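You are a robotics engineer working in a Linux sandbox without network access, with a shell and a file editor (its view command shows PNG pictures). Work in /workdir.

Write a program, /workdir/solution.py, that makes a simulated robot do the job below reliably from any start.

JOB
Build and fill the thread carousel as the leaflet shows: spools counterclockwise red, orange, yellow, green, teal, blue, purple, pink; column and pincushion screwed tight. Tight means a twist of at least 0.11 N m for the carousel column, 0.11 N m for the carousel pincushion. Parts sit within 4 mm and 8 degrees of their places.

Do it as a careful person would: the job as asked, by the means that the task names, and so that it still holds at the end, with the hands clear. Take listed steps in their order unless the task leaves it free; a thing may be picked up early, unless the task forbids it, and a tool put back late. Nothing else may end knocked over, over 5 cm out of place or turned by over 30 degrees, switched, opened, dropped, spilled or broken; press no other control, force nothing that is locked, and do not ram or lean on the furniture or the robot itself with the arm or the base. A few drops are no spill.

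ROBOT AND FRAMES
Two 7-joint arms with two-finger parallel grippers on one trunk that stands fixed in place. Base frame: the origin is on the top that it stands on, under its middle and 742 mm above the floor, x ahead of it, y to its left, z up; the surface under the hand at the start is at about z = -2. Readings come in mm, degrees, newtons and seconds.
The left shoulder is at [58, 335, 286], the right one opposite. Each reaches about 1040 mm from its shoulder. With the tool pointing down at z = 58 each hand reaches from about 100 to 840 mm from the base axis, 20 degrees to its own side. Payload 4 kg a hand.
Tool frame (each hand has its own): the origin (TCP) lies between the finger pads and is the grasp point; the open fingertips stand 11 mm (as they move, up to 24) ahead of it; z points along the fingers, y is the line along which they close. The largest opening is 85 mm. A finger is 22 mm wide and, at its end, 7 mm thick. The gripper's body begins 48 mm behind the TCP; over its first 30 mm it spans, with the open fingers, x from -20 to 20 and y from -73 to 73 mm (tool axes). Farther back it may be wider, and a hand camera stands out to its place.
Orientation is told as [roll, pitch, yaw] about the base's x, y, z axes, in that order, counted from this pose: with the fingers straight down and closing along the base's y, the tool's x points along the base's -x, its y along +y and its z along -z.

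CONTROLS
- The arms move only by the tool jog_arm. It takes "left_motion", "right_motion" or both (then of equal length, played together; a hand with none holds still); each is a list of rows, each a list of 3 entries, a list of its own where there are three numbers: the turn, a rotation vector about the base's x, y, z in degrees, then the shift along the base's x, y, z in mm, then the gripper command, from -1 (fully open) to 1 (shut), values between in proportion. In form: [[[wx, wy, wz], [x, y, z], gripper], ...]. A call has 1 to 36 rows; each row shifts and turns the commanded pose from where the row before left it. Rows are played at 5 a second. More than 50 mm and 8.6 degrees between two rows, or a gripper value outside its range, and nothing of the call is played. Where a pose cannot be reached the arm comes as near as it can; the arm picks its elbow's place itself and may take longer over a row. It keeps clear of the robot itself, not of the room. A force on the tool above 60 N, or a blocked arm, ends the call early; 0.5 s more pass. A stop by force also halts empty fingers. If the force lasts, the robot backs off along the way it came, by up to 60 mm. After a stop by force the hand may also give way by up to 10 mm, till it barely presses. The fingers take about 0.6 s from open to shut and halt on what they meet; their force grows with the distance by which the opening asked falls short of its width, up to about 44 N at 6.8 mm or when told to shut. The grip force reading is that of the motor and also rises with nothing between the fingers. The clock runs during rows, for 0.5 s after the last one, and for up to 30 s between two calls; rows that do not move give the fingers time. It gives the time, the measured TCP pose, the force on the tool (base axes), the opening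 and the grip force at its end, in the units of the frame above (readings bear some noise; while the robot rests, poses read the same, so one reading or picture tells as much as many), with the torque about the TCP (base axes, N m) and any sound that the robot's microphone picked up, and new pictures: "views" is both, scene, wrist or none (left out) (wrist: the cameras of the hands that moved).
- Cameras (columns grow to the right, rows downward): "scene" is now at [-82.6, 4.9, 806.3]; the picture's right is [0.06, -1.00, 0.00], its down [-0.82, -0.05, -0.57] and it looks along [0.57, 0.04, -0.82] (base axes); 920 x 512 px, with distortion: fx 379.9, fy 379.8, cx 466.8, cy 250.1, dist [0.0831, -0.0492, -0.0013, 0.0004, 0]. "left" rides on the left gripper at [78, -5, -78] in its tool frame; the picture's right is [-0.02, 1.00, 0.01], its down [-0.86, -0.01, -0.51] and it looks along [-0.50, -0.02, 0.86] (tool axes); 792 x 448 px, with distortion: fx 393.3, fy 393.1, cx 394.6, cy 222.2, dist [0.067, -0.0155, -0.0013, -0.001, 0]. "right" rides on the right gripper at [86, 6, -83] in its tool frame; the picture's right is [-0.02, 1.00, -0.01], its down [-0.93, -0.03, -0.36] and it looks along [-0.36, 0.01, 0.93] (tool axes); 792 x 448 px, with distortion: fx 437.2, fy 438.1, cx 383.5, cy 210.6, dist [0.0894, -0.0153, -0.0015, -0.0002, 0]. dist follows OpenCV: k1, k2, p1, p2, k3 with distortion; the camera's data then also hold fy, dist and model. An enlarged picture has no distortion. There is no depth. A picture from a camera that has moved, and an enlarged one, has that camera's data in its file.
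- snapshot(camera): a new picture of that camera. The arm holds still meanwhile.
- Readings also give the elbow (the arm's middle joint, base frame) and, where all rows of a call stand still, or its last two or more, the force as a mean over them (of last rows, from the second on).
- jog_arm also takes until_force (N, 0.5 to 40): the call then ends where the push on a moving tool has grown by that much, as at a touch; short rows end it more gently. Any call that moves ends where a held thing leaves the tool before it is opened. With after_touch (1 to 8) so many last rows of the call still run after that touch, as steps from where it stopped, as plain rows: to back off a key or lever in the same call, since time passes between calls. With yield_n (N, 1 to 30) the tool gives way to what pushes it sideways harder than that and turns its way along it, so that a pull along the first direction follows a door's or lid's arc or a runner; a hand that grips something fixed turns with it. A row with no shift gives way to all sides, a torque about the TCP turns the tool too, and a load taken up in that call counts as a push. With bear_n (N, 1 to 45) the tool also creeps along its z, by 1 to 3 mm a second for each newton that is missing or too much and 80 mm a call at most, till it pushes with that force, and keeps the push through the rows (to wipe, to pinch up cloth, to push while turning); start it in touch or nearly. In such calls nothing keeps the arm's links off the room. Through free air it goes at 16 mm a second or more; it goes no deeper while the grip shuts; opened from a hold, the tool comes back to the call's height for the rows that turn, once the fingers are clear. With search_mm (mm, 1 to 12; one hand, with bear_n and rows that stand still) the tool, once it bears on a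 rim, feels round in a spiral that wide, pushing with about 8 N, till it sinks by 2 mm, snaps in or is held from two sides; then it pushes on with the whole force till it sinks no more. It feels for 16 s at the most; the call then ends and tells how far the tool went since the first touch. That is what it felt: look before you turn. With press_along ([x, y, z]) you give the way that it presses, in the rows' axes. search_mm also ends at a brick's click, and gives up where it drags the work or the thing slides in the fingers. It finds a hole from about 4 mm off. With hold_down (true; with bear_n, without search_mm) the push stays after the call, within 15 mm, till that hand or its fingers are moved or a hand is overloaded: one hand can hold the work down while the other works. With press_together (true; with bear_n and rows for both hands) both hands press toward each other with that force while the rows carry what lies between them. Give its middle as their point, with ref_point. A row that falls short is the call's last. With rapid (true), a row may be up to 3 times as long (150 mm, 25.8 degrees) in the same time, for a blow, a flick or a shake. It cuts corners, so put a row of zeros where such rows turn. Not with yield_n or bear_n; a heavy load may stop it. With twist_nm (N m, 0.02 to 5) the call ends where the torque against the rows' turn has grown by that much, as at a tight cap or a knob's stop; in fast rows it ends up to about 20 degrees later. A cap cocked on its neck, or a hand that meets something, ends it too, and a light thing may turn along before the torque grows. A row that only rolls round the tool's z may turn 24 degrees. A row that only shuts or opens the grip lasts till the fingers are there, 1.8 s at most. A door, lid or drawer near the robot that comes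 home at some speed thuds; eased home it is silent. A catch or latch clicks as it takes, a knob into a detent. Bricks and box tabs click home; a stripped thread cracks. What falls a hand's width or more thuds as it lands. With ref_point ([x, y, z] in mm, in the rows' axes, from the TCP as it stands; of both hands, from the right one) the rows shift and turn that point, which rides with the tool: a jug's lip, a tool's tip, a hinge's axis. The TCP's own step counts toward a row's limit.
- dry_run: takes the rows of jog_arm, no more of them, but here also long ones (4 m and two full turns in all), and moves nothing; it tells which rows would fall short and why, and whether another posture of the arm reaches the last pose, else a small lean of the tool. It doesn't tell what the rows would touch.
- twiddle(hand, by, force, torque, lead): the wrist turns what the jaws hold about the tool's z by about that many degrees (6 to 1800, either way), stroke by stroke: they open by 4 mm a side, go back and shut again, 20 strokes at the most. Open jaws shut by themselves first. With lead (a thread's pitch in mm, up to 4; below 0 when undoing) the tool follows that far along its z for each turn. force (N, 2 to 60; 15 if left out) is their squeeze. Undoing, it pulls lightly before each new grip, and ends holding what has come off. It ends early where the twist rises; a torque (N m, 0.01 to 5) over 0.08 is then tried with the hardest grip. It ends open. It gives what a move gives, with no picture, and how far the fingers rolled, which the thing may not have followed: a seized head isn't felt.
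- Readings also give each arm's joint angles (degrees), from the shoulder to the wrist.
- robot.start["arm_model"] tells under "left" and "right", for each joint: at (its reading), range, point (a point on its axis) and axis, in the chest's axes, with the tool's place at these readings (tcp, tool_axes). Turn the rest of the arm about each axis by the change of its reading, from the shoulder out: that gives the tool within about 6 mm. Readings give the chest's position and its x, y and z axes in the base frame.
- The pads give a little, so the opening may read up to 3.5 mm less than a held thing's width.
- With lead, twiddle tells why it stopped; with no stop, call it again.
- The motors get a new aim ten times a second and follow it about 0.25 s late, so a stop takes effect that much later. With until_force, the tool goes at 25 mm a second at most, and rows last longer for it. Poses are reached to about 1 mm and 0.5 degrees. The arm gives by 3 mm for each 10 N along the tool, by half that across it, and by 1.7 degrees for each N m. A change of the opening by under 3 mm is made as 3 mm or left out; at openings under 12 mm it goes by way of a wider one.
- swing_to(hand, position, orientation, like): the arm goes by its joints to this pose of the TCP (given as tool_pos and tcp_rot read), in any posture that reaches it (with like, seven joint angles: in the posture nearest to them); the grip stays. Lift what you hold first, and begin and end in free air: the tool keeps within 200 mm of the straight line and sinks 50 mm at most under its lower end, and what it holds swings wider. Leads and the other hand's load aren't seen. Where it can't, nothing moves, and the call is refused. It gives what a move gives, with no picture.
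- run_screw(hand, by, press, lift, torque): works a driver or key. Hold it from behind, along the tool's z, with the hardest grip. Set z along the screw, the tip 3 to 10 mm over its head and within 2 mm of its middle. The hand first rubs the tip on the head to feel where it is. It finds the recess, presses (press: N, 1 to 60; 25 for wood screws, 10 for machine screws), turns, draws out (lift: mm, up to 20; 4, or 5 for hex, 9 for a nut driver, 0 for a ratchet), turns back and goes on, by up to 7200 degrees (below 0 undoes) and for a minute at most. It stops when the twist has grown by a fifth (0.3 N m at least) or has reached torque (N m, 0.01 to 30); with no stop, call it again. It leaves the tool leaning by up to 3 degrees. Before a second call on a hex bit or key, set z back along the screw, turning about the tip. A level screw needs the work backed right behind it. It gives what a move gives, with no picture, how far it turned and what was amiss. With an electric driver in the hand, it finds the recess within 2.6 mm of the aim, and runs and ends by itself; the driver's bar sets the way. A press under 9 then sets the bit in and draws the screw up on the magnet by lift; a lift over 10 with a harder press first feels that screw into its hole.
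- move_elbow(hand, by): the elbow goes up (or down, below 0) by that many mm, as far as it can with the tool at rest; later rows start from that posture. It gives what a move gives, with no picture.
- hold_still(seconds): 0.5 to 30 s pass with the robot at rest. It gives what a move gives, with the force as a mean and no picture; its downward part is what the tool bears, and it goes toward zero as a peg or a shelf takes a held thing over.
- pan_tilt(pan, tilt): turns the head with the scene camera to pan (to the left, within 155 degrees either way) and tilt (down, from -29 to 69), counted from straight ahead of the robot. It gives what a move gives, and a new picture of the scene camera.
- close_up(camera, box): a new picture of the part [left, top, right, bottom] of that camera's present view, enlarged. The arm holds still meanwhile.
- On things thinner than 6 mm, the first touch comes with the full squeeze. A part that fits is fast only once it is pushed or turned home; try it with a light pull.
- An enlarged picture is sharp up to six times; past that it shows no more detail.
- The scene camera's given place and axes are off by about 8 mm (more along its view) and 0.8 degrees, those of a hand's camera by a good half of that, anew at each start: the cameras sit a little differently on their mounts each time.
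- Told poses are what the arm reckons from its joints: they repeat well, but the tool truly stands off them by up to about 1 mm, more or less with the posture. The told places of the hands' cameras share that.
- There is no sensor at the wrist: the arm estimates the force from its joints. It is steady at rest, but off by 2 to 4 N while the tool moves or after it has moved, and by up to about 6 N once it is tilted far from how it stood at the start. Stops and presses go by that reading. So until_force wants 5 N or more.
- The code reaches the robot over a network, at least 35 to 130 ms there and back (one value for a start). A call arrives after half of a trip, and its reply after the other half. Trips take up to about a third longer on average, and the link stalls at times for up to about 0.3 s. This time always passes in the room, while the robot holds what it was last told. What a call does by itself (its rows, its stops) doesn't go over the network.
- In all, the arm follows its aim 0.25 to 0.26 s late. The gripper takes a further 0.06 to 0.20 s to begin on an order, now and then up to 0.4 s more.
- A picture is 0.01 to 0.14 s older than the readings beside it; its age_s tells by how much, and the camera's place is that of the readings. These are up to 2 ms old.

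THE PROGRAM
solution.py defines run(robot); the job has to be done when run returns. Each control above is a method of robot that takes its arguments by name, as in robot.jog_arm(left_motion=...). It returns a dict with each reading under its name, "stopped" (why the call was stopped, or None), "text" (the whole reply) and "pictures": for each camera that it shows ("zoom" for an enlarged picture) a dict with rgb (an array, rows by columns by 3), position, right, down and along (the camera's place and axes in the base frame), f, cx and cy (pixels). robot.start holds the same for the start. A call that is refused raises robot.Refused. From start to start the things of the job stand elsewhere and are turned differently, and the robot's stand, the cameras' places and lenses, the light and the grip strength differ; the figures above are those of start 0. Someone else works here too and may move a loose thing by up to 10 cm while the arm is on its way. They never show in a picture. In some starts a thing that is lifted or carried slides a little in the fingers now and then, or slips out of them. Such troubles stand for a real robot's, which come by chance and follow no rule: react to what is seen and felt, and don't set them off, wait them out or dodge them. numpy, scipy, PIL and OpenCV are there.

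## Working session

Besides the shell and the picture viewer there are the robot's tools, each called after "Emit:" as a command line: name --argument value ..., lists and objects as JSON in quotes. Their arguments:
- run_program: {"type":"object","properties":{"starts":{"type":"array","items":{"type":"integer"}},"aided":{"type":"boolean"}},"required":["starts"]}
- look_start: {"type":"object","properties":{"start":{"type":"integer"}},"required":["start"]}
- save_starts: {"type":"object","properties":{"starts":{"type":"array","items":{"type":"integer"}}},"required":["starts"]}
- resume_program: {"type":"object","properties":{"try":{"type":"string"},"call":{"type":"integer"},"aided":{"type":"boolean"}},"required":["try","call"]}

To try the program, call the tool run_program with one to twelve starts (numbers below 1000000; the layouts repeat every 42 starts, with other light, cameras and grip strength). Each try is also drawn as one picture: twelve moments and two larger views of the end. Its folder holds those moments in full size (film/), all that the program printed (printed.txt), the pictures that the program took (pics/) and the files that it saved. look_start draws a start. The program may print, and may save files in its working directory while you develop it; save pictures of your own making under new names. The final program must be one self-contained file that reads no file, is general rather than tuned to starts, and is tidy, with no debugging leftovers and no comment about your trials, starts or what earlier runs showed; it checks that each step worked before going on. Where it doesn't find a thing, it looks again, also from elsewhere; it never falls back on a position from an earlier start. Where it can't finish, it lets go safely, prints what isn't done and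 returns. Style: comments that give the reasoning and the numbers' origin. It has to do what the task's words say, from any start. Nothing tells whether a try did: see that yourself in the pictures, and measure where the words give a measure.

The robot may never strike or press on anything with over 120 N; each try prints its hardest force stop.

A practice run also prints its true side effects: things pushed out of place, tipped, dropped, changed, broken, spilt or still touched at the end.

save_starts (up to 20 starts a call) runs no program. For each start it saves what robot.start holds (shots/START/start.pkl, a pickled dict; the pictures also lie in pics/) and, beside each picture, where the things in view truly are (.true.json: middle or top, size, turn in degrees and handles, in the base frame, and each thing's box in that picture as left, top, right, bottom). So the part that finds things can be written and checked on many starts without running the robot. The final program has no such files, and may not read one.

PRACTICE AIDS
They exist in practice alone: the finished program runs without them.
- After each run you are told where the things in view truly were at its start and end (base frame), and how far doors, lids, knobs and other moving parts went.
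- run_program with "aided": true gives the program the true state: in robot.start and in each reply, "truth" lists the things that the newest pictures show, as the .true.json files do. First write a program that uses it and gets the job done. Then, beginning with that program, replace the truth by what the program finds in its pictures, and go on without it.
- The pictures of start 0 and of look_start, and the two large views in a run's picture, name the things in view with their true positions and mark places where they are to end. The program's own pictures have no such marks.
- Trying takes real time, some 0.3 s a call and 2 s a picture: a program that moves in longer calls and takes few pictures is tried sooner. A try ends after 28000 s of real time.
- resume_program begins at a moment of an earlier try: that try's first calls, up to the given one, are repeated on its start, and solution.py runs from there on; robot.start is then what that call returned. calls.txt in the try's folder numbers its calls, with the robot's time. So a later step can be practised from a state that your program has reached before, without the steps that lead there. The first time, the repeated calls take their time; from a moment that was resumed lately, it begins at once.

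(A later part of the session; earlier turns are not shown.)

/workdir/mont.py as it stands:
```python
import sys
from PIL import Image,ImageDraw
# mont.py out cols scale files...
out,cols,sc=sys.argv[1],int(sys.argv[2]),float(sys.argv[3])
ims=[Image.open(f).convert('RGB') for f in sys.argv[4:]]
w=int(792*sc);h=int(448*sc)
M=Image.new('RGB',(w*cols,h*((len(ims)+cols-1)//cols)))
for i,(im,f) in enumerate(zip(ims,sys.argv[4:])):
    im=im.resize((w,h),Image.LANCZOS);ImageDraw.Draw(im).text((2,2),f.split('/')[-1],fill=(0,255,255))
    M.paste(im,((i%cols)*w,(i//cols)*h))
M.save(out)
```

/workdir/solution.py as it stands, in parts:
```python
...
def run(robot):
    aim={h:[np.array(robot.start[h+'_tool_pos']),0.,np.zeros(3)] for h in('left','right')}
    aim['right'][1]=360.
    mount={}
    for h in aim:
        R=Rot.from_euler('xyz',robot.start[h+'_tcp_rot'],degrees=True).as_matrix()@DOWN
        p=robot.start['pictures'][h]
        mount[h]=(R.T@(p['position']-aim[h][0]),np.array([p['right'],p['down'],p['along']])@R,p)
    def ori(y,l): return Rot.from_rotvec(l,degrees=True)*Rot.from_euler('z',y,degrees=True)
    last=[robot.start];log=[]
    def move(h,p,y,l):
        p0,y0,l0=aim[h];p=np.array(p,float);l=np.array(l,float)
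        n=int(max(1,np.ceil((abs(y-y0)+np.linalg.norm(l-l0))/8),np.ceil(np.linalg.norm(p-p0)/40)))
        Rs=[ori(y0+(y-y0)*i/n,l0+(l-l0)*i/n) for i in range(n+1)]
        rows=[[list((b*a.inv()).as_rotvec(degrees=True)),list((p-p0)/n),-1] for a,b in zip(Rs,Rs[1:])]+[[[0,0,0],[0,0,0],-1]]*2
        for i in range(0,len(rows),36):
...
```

Emit:
run_program --starts '[6]' --aided true

```text
start 6: the program ran to its end; ended at 235 s after 158 calls; force stops 0; side effects: none; picture: runs/007_start6/film.png
truly, at the start (base frame, mm): carousel base middle [446.0, -5.0, 42.0], turned -79.0 degrees; bearing ring middle [652.0, -308.0, 11.0], turned 154.0 degrees; large turntable middle [447.0, -322.0, 25.0], turned 81.0 degrees; carousel spool middle [598.0, 129.0, 27.0], turned 90.0 degrees; carousel spool middle [512.0, 135.0, 27.0], turned 142.0 degrees; carousel spool middle [604.0, 322.0, 27.0], turned 73.0 degrees; carousel spool middle [462.0, 159.0, 27.0], turned -176.0 degrees; carousel spool middle [626.0, 34.0, 27.0], turned -60.0 degrees; carousel spool middle [575.0, 185.0, 27.0], turned -161.0 degrees; carousel spool middle [506.0, 189.0, 27.0], turned -135.0 degrees; carousel spool middle [547.0, 283.0, 27.0], turned 112.0 degrees; small turntable middle [383.0, 299.0, 19.0], turned 38.0 degrees; carousel bobbin middle [440.0, 98.0, 11.0], turned 155.0 degrees; carousel thimble middle [612.0, -40.0, 16.0], turned 3.0 degrees; carousel bobbin middle [490.0, -180.0, 11.0], turned 144.0 degrees; carousel thimble middle [465.0, 360.0, 16.0], turned 173.0 degrees
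truly, at the end (base frame, mm): carousel base middle [446.0, -5.0, 42.0], turned -79.0 degrees; bearing ring middle [652.0, -308.0, 11.0], turned 154.0 degrees; large turntable middle [447.0, -322.0, 25.0], turned 81.0 degrees; carousel spool middle [598.0, 129.0, 27.0], turned 90.0 degrees; carousel spool middle [512.0, 135.0, 27.0], turned 142.0 degrees; carousel spool middle [604.0, 322.0, 27.0], turned 73.0 degrees; carousel spool middle [462.0, 159.0, 27.0], turned -176.0 degrees; carousel spool middle [626.0, 34.0, 27.0], turned -60.0 degrees; carousel spool middle [575.0, 185.0, 27.0], turned -161.0 degrees; carousel spool middle [506.0, 189.0, 27.0], turned -135.0 degrees; carousel spool middle [547.0, 283.0, 27.0], turned 112.0 degrees; small turntable middle [383.0, 299.0, 19.0], turned 38.0 degrees; carousel bobbin middle [440.0, 98.0, 11.0], turned 155.0 degrees; carousel thimble middle [612.0, -40.0, 16.0], turned 3.0 degrees; carousel bobbin middle [490.0, -180.0, 11.0], turned 144.0 degrees; carousel thimble middle [465.0, 360.0, 16.0], turned 173.0 degrees
 [383.1, 172.4, 166.1] [2.8, 17.1, 100.3] [-37.2, 69.3, -106.0, 119.7, 63.2, 75.6, -5.8] [363.0, 576.9, 440.2] None []
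left [390. 126. 160.] 180 [-0. -0.  0.] [410.8, 181.1, 166.3] [2.8, 17.1, -169.6] [-25.6, 40.6, -84.3, 124.4, 67.5, 61.4, -104.4] [298.0, 456.1, 608.9] None []
left [382. 263. 140.] 270 [-35.   0.  -0.] [402.3, 316.8, 146.6] [-3.3, -17.4, -79.5] [-62.4, 49.9, -81.3, 117.2, 40.0, 55.1, -136.7] [198.0, 616.9, 562.1] None []
left [382. 154. 160.] 270 [ 0. -0.  0.] [402.1, 208.3, 166.5] [3.1, 17.3, -79.3] [-7.2, 37.9, -60.1, 106.5, 44.8, 75.4, -171.9] [311.0, 370.1, 621.1] None []
left [393. 316. 160.] 270 [ 0. -0.  0.] [412.8, 370.2, 166.8] [3.1, 17.3, -79.3] [-30.4, 28.7, -53.5, 114.9, 44.8, 63.2, -147.7] [225.9, 436.9, 657.0] None []
left [393. 421. 140.] 270 [-35.   0.  -0.] [412.8, 475.4, 147.3] [-3.1, -17.5, -79.5] [-74.3, 47.1, -67.0, 103.9, 28.9, 61.9, -101.3] [133.0, 626.2, 576.0] None []
left [400. 289. 160.] 180 [-0. -0.  0.] [419.8, 343.3, 165.8] [2.8, 17.2, -169.5] [-62.2, 34.1, -83.8, 129.4, 61.5, 45.0, -70.4] [158.0, 539.0, 638.1] None []
left [373. 282. 160.] 90 [-0.  0.  0.] [393.7, 336.4, 165.8] [3.0, 17.4, 100.4] [-64.8, 69.0, -103.9, 116.5, 54.9, 77.8, 26.1] [215.2, 689.2, 443.0] None []
left [373. 177. 140.] 90 [35. -0. -0.] [393.0, 231.7, 146.0] [-3.1, -17.2, 100.4] [-16.4, 51.7, -79.1, 111.6, 57.4, 85.9, -5.0] [370.0, 432.0, 550.9] None []
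left [373. 345. 160.] 90 [-25.   0.   0.] [393.7, 399.7, 166.1] [8.9, 41.9, 103.4] [-79.4, 88.5, -106.6, 105.1, 46.7, 84.3, 49.9] [123.9, 746.1, 302.9] None []
left [437.  41. 160.] 90 [-25.   0.   0.] [456.8, 94.5, 166.0] [8.8, 41.9, 103.3] [-40.5, 76.8, -95.3, 112.2, 60.3, 49.6, 13.4] [362.8, 604.2, 388.2] None []
left [437. -95. 140.] 90 [35. -0. -0.] [456.9, -41.6, 145.7] [-3.4, -17.3, 100.5] [26.4, 63.6, -63.6, 61.3, 57.7, 99.4, 1.2] [398.7, 171.9, 477.8] None []
left [437. -13. 160.] 90 [-0.  0.  0.] [457.2, 40.3, 166.0] [2.9, 17.0, 100.2] [-15.9, 59.5, -84.9, 99.0, 57.0, 64.1, 1.8] [403.1, 439.0, 505.0] None []
left [454. -14. 160.] 180 [-0. -0.  0.] [475.0, 39.2, 165.8] [3.1, 17.3, -169.6] [7.6, 38.6, -54.1, 101.1, 56.4, 56.4, -95.9] [317.0, 304.0, 618.0] None []
left [455.  85. 140.] 270 [-35.   0.  -0.] [476.7, 138.4, 146.9] [-3.2, -17.2, -79.3] [-20.3, 39.2, -52.0, 103.6, 20.0, 44.1, -136.5] [303.0, 428.0, 615.0] None []
left [455.   3. 160.] 270 [ 0. -0.  0.] [476.2, 56.8, 166.8] [2.9, 17.3, -79.5] [23.9, 45.4, -33.3, 75.2, 33.9, 82.1, -161.6] [334.0, 215.9, 584.1] None []
```

```bash
cd /workdir; cut -c1-420 runs/007_start6/printed.txt | head -42; ls runs/007_start6; python3 mont.py pics/m.png 6 0.33 runs/007_start6/pics/*zoom.png
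```

```text
{'stopped': None, 'text': 'right hand would fall short: row 1 (row 1: joint 4 at its end (1 is at the shoulder); short by 293.0 mm and 0.0 degrees; no clear posture reaches the last pose from here)', 'right hand would fall short': 'row 1 (row 1: joint 4 at its end (1 is at the shoulder); short by 293.0 mm and 0.0 degrees; no clear posture reaches the last pose from here)', 'truth': [{'name': 'carousel base', 'centre'
{'stopped': None, 'text': 'right hand would fall short: row 2 (row 2: joint 6, 7 at its end (1 is at the shoulder); short by 1.0 mm and 99.0 degrees; another posture of the arm reaches the last pose)', 'right hand would fall short': 'row 2 (row 2: joint 6, 7 at its end (1 is at the shoulder); short by 1.0 mm and 99.0 degrees; another posture of the arm reaches the last pose)', 'truth': [{'name': 'carousel base', 'cen
{'stopped': None, 'text': 'right hand would fall short: row 1 (row 1: the arm would meet the other arm; short by 94.0 mm and 0.0 degrees; no clear posture reaches the last pose from here; it does with the tool turned by [30.0, 0.0, 0.0] degrees about the base axes)', 'right hand would fall short': 'row 1 (row 1: the arm would meet the other arm; short by 94.0 mm and 0.0 degrees; no clear posture reaches the last pose
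{'stopped': None, 'text': 'every row is in reach', 'every row is in reach': '', 'truth': [{'name': 'carousel base', 'centre': [446.0, -5.0, 42.0], 'size': [140.0, 140.0, 75.0], 'yaw': -79.0, 'tilt': 0, 'foot_top_z': [5.0, 80.0]}, {'name': 'bearing ring', 'centre': [652.0, -308.0, 11.0], 'size': [34.0, 32.0, 12.0], 'yaw': 154.0, 'tilt': 0, 'foot_top_z': [5.0, 17.0]}, {'name': 'large turntable', 'centre': [447.0, -322.
left [500. 420. 300.] 90 [0. 0. 0.] [499.4, 419.7, 300.7] [0.2, 0.0, 90.0] [-28.4, 22.0, -24.8, 82.5, 9.3, 77.8, 93.3] [193.0, 409.2, 677.0] None []
right [435.  11. 160.] 270 [ 0. -0.  0.] [435.7, 11.1, 159.9] [0.0, -0.2, -89.8] [30.4, 36.4, -19.5, 86.0, 13.4, 60.0, 37.1] [276.8, -209.9, 625.9] None []
right [434. 100. 140.] 270 [-35.   0.  -0.] [434.9, 100.3, 140.3] [0.1, -35.0, -89.8] [57.2, 72.2, -6.9, 21.9, 25.6, 115.9, 34.2] [282.0, 4.0, 415.3] None []
right [462.   6. 160.] 180 [-0. -0.  0.] [461.8, 5.9, 159.7] [0.0, 0.2, -179.9] [40.8, 36.4, 1.6, 83.2, -0.9, 60.3, -38.9] [253.0, -170.9, 625.2] None []
right [457. -21. 160.] 90 [-0.  0.  0.] [455.8, -20.0, 159.5] [0.0, 0.0, 90.1] [53.2, 35.2, 24.7, 88.4, -16.1, 59.9, -114.3] [211.2, -137.8, 628.0] None []
right [ 458. -110.  140.] 90 [35. -0. -0.] [457.1, -109.4, 140.2] [0.2, -34.8, 90.1] [-2.5, 31.5, -12.0, 112.8, -45.8, 41.4, -61.0] [277.9, -345.1, 644.8] None []
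right [457.  33. 160.] 90 [-25.   0.   0.] [456.6, 34.5, 159.5] [0.0, 24.9, 89.9] [62.9, 54.6, 29.3, 56.2, -5.1, 90.4, -130.7] [222.0, -25.8, 526.9] None []
right [455.  33. 160.] 90 [-25.   0.   0.] [455.2, 33.3, 159.4] [0.0, 24.9, 89.8] [63.0, 54.4, 29.3, 56.7, -5.0, 90.2, -130.7] [221.1, -26.1, 528.1] None []
right [455. -59. 140.] 90 [35. -0. -0.] [454.6, -58.9, 139.6] [0.2, -35.2, 90.1] [2.9, 32.5, -14.2, 111.7, -47.2, 37.2, -65.8] [285.0, -324.1, 642.0] None []
right [455.  -7. 160.] 90 [-0.  0.  0.] [454.1, -7.3, 159.8] [0.1, -0.2, 89.9] [52.2, 35.6, 21.5, 86.8, -14.5, 60.3, -117.2] [216.2, -138.0, 626.0] None []
right [448.   4. 160.] 180 [-0. -0.  0.] [446.6, 4.3, 159.4] [0.1, 0.1, 179.8] [39.9, 35.1, -1.5, 85.8, 1.2, 59.1, -41.9] [249.1, -178.9, 630.0] None []
right [437.  49. 140.] 270 [-35.   0.  -0.] [435.6, 48.7, 140.0] [0.4, -35.0, -90.2] [51.9, 62.3, -12.3, 45.2, 28.3, 104.1, 28.6] [294.0, -41.0, 482.9] None []
right [437.  -3. 160.] 270 [ 0. -0.  0.] [435.2, -2.8, 161.0] [0.1, -0.2, -90.0] [26.1, 36.0, -24.4, 87.9, 16.5, 59.8, 35.3] [282.9, -228.0, 628.2] None []
right [ 436. -299.  160.] 270 [ 0. -0.  0.] [434.0, -298.7, 160.5] [0.1, -0.2, -90.0] [-14.3, 22.1, -25.1, 111.8, 12.6, 48.6, 72.6] [208.9, -373.8, 677.0] None []
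right [ 434. -191.  140.] 270 [-35.   0.  -0.] [432.6, -190.5, 140.4] [-0.2, -34.9, -90.1] [33.8, 39.6, -9.9, 94.9, 32.1, 74.9, 30.4] [285.0, -186.1, 611.1] None []
right [ 470. -311.  160.] 180 [-0. -0.  0.] [470.2, -310.8, 159.2] [0.0, 0.0, -180.0] [4.3, 23.7, 2.6, 106.3, -1.4, 50.0, -1.0] [230.0, -322.9, 671.0] None []
right [ 458. -345.  160.] 90 [-0.  0.  0.] [457.4, -345.6, 159.9] [0.0, -0.2, 90.1] [16.1, 23.2, 25.3, 109.3, -12.9, 50.3, -74.3] [222.8, -289.1, 671.0] None []
right [ 460. -453.  140.] 90 [35. -0. -0.] [458.7, -453.6, 139.4] [0.0, -35.0, 89.8] [-31.7, 39.9, 8.7, 93.6, -33.3, 74.3, -33.4] [287.0, -477.2, 608.1] None []
right [ 458. -284.  160.] 90 [-25.   0.   0.] [457.5, -284.3, 159.9] [0.0, 25.0, 90.1] [50.4, 32.7, 39.2, 104.8, 5.1, 55.5, -107.8] [212.0, -156.0, 638.0] None []
right [ 458. -284.  160.] 90 [-25.   0.   0.] [457.6, -284.2, 159.9] [0.0, 25.0, 90.1] [50.4, 32.7, 39.2, 104.7, 5.0, 55.5, -107.8] [213.0, -155.8, 638.0] None []
right [ 460. -444.  140.] 90 [35. -0. -0.] [459.0, -445.0, 139.5] [0.2, -35.0, 89.9] [-32.1, 39.5, 6.6, 94.4, -32.5, 73.2, -34.8] [284.2, -477.2, 610.0] None []
right [ 458. -343.  160.] 90 [-0.  0.  0.] [457.4, -343.6, 159.8] [0.1, 0.1, 90.2] [14.4, 23.0, 22.1, 109.0, -10.9, 50.1, -76.6] [222.9, -294.1, 671.9] None []
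right [ 468. -311.  160.] 180 [-0. -0.  0.] [466.7, -312.3, 159.4] [-0.1, -0.1, 179.8] [1.8, 23.5, -0.6, 106.7, 0.2, 50.0, -2.7] [228.0, -329.9, 671.9] None []
right [ 567. -320.  150.] 30 [ 17. -30.  -0.] [567.2, -322.0, 150.1] [0.0, -34.9, 29.9] [-9.9, 26.1, 3.9, 119.7, -75.1, 25.6, -69.5] [241.9, -367.1, 664.0] None []
right [ 615. -351.  150.] 70 [ 33. -12.  -0.] [615.4, -353.2, 149.9] [0.1, -35.0, 69.8] [-17.5, 42.1, 6.2, 86.1, -45.3, 62.4, -62.4] [328.0, -420.0, 596.9] None []
right [ 643. -275.  160.] 90 [-0.  0.  0.] [643.6, -276.5, 159.9] [-0.3, 0.1, 90.1] [14.9, 44.8, 19.6, 68.4, -14.6, 68.8, -85.2] [349.0, -258.9, 582.9] None []
right [ 619. -265.  160.] 200 [ 3. -9.  0.] [619.3, -266.4, 159.9] [-0.2, 9.8, -160.0] [-1.0, 36.0, -9.6, 85.7, 4.2, 49.2, 11.2] [306.2, -340.1, 627.0] None []
right [ 624. -205.  150.] 270 [-30.   0.  -0.] [623.7, -205.8, 150.3] [0.1, -30.1, -90.2] [22.0, 54.0, -10.1, 58.4, 34.3, 85.5, 52.6] [377.0, -208.0, 534.1] None []
right [ 625. -265.  160.] 270 [ 0. -0.  0.] [624.3, -264.8, 160.4] [-0.1, -0.2, -90.1] [-5.4, 44.4, -23.4, 71.4, 17.6, 67.7, 71.2] [350.9, -363.0, 588.0] None []
right [ 640. -281.  160.] 270 [ 0. -0.  0.] [640.2, -281.3, 160.3] [-0.1, -0.2, -90.1] [-6.4, 46.3, -23.1, 67.7, 17.8, 69.6, 73.4] [360.1, -370.0, 579.0] None []
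right [ 638. -177.  150.] 270 [-30.   0.  -0.] [638.0, -177.1, 150.1] [-0.1, -30.1, -89.7] [24.5, 58.0, -9.5, 49.6, 33.5, 90.0, 54.3] [387.1, -187.0, 510.0] None []
right [ 648. -297.  160.] 200 [ 3. -9.  0.] [648.2, -297.4, 160.2] [0.0, 10.0, -160.0] [-4.9, 39.2, -11.1, 79.8, 5.1, 52.0, 14.0] [323.0, -358.0, 613.1] None []
right [ 664. -335.  160.] 90 [-0.  0.  0.] [662.9, -334.2, 159.5] [-0.1, 0.0, 90.0] [8.0, 47.2, 18.4, 63.4, -14.1, 71.4, -80.7] [367.9, -292.0, 570.0] None []
right [ 610. -467.  150.] 70 [ 33. -12.  -0.] [608.7, -466.7, 150.1] [0.0, -35.0, 69.8] [-28.6, 47.1, 6.5, 75.4, -41.0, 72.3, -58.7] [329.1, -481.9, 572.0] None []
right [ 518. -403.  150.] 30 [ 17. -30.  -0.] [516.9, -402.4, 150.4] [-0.2, -35.2, 30.1] [-24.8, 24.3, 4.4, 123.4, -71.4, 33.1, -59.1] [215.9, -408.0, 668.9] None []
right [ 420. -224.  150.] 30 [ 17. -30.  -0.] [419.1, -224.7, 150.4] [-0.2, -35.2, 30.1] [-49.2, 32.4, -73.6, 144.8, -60.0, -23.8, -97.0] [196.1, -503.1, 645.0] None []
right [ 499. -279.  150.] 70 [ 33. -12.  -0.] [498.4, -278.3, 150.3] [-0.3, -34.9, 70.1] [-38.1, 32.6, -29.5, 113.1, -32.5, 37.6, -70.8] [233.2, -473.1, 642.0] None []
right [ 545. -164.  160.] 90 [-0.  0.  0.] [544.9, -163.7, 159.7] [-0.1, 0.1, 89.9] [15.1, 35.4, -6.2, 85.5, 4.3, 59.3, -112.4] [296.0, -271.9, 629.0] None []
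calls.txt
film
film.png
geo0.pkl
geo1.pkl
pics
printed.txt
solution.py
```

View /workdir/pics/m.png

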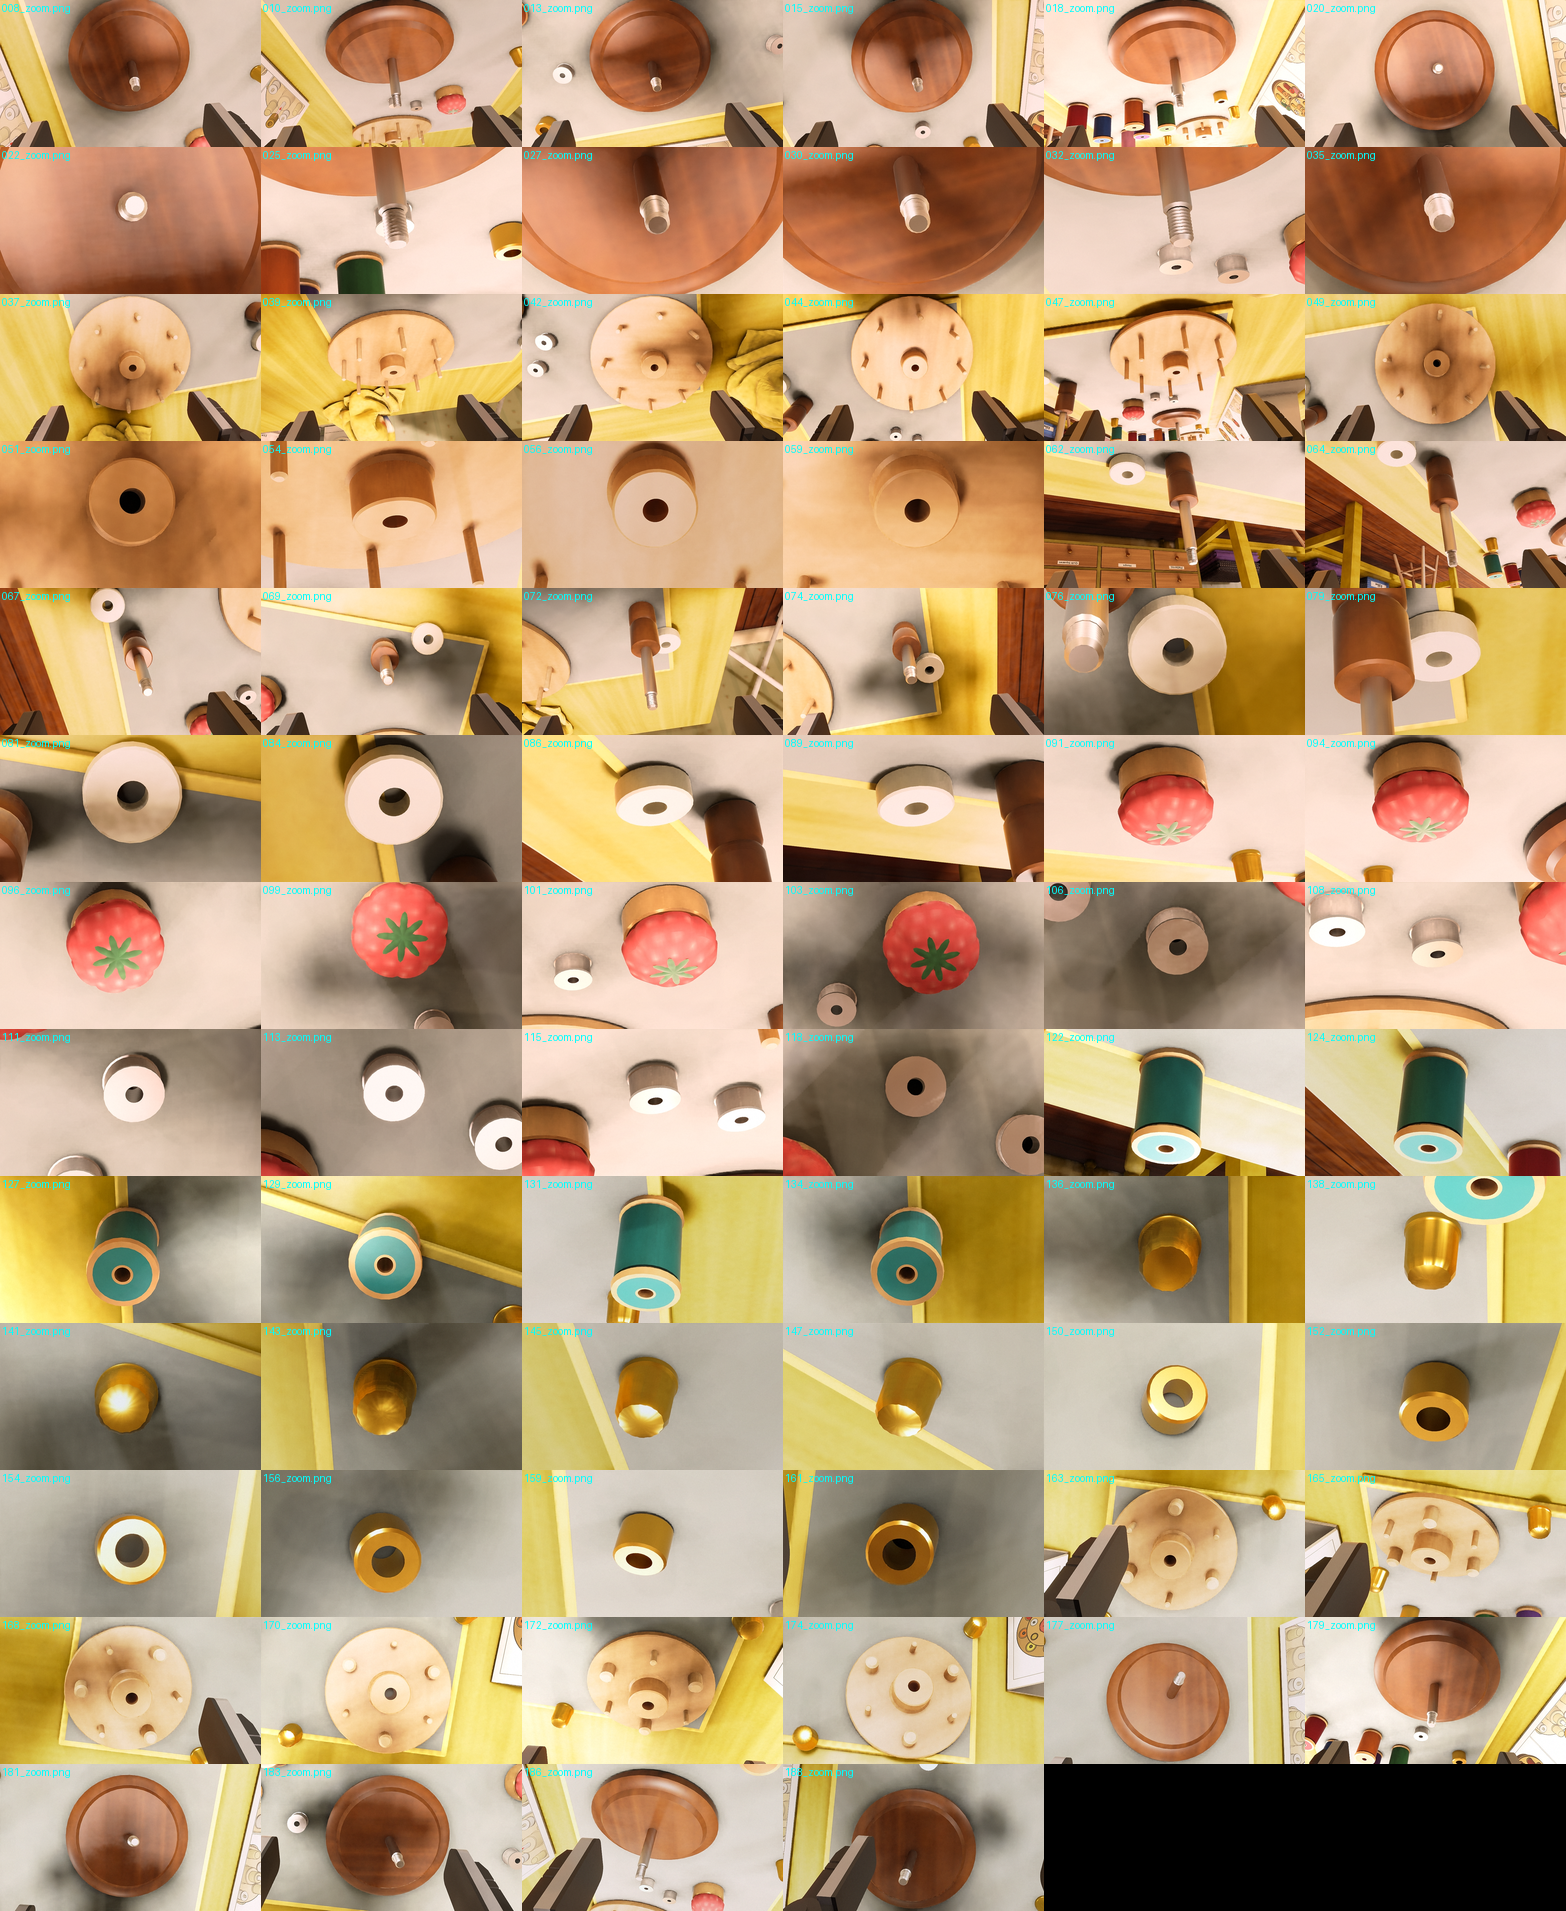

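```bash
cd /workdir; mkdir -p data src; cp runs/007_start6/geo*.pkl data/; cat > rect.py <<'E'
import pickle,numpy as np,cv2
L=pickle.load(open('data/geo0.pkl','rb'))+pickle.load(open('data/geo1.pkl','rb'))
def rect(i,c,rmax,z0,z1,s):
    p=L[i]['pic'];R=np.array([p['right'],p['down'],p['along']]);c=np.array(c,float)
    d=c-p['position'];u=np.array([-d[1],d[0],0]);u/=np.linalg.norm(u)
    rr,zz=np.meshgrid(np.arange(-rmax,rmax,1/s),np.arange(z1,z0,-1/s))
    P=c+rr[...,None]*u+zz[...,None]*[0,0,1];q=(P-p['position'])@R.T
    im=cv2.remap(p['rgb'],(q[...,0]/q[...,2]*p['f']+p['cx']).astype('f4'),(q[...,1]/q[...,2]*p['f']+p['cy']).astype('f4'),cv2.INTER_CUBIC)
    for z in range(int(np.ceil(z0/5))*5,int(z1),5):
        y=int((z1-z)*s);cv2.line(im,(0,y),(12,y),(0,0,255),1);cv2.putText(im,str(z),(14,y+4),0,.4,(0,0,255))
        for r in range(-int(rmax//5)*5,int(rmax),5): cv2.circle(im,(int((r+rmax)*s),y),1,(0,0,255),-1)
    return im
def pack(ims,out):
    H=max(i.shape[0] for i in ims)
    return np.hstack([np.pad(i,((0,H-i.shape[0]),(0,4),(0,0))) for i in ims])
if __name__=='__main__':
    a=pack([rect(1,[446,-5,5],80,-35,85,5),rect(10,[446,-5,5],14,40,84,13),rect(28,[634,-272,5],22,-10,125,4.5)],0)
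    b=pack([rect(19,[447,-322,5],28,-2,46,9),rect(33,[652,-308,5],24,-12,24,10),rect(35,[534,-141,5],32,-15,52,7)],0)
    c=pack([rect(44,[490,-180,5],17,-10,22,11),rect(47,[626,34,5],22,-12,56,7),rect(53,[612,-40,5],17,-10,30,11),rect(62,[372,134,5],19,-12,24,11)],0)
    W=max(i.shape[1] for i in(a,b,c))
    cv2.imwrite('pics/m.png',np.vstack([np.pad(i,((0,4),(0,W-i.shape[1]),(0,0))) for i in(a,b,c)])[...,::-1])
E
python3 rect.py
```

```text
(no output)
```

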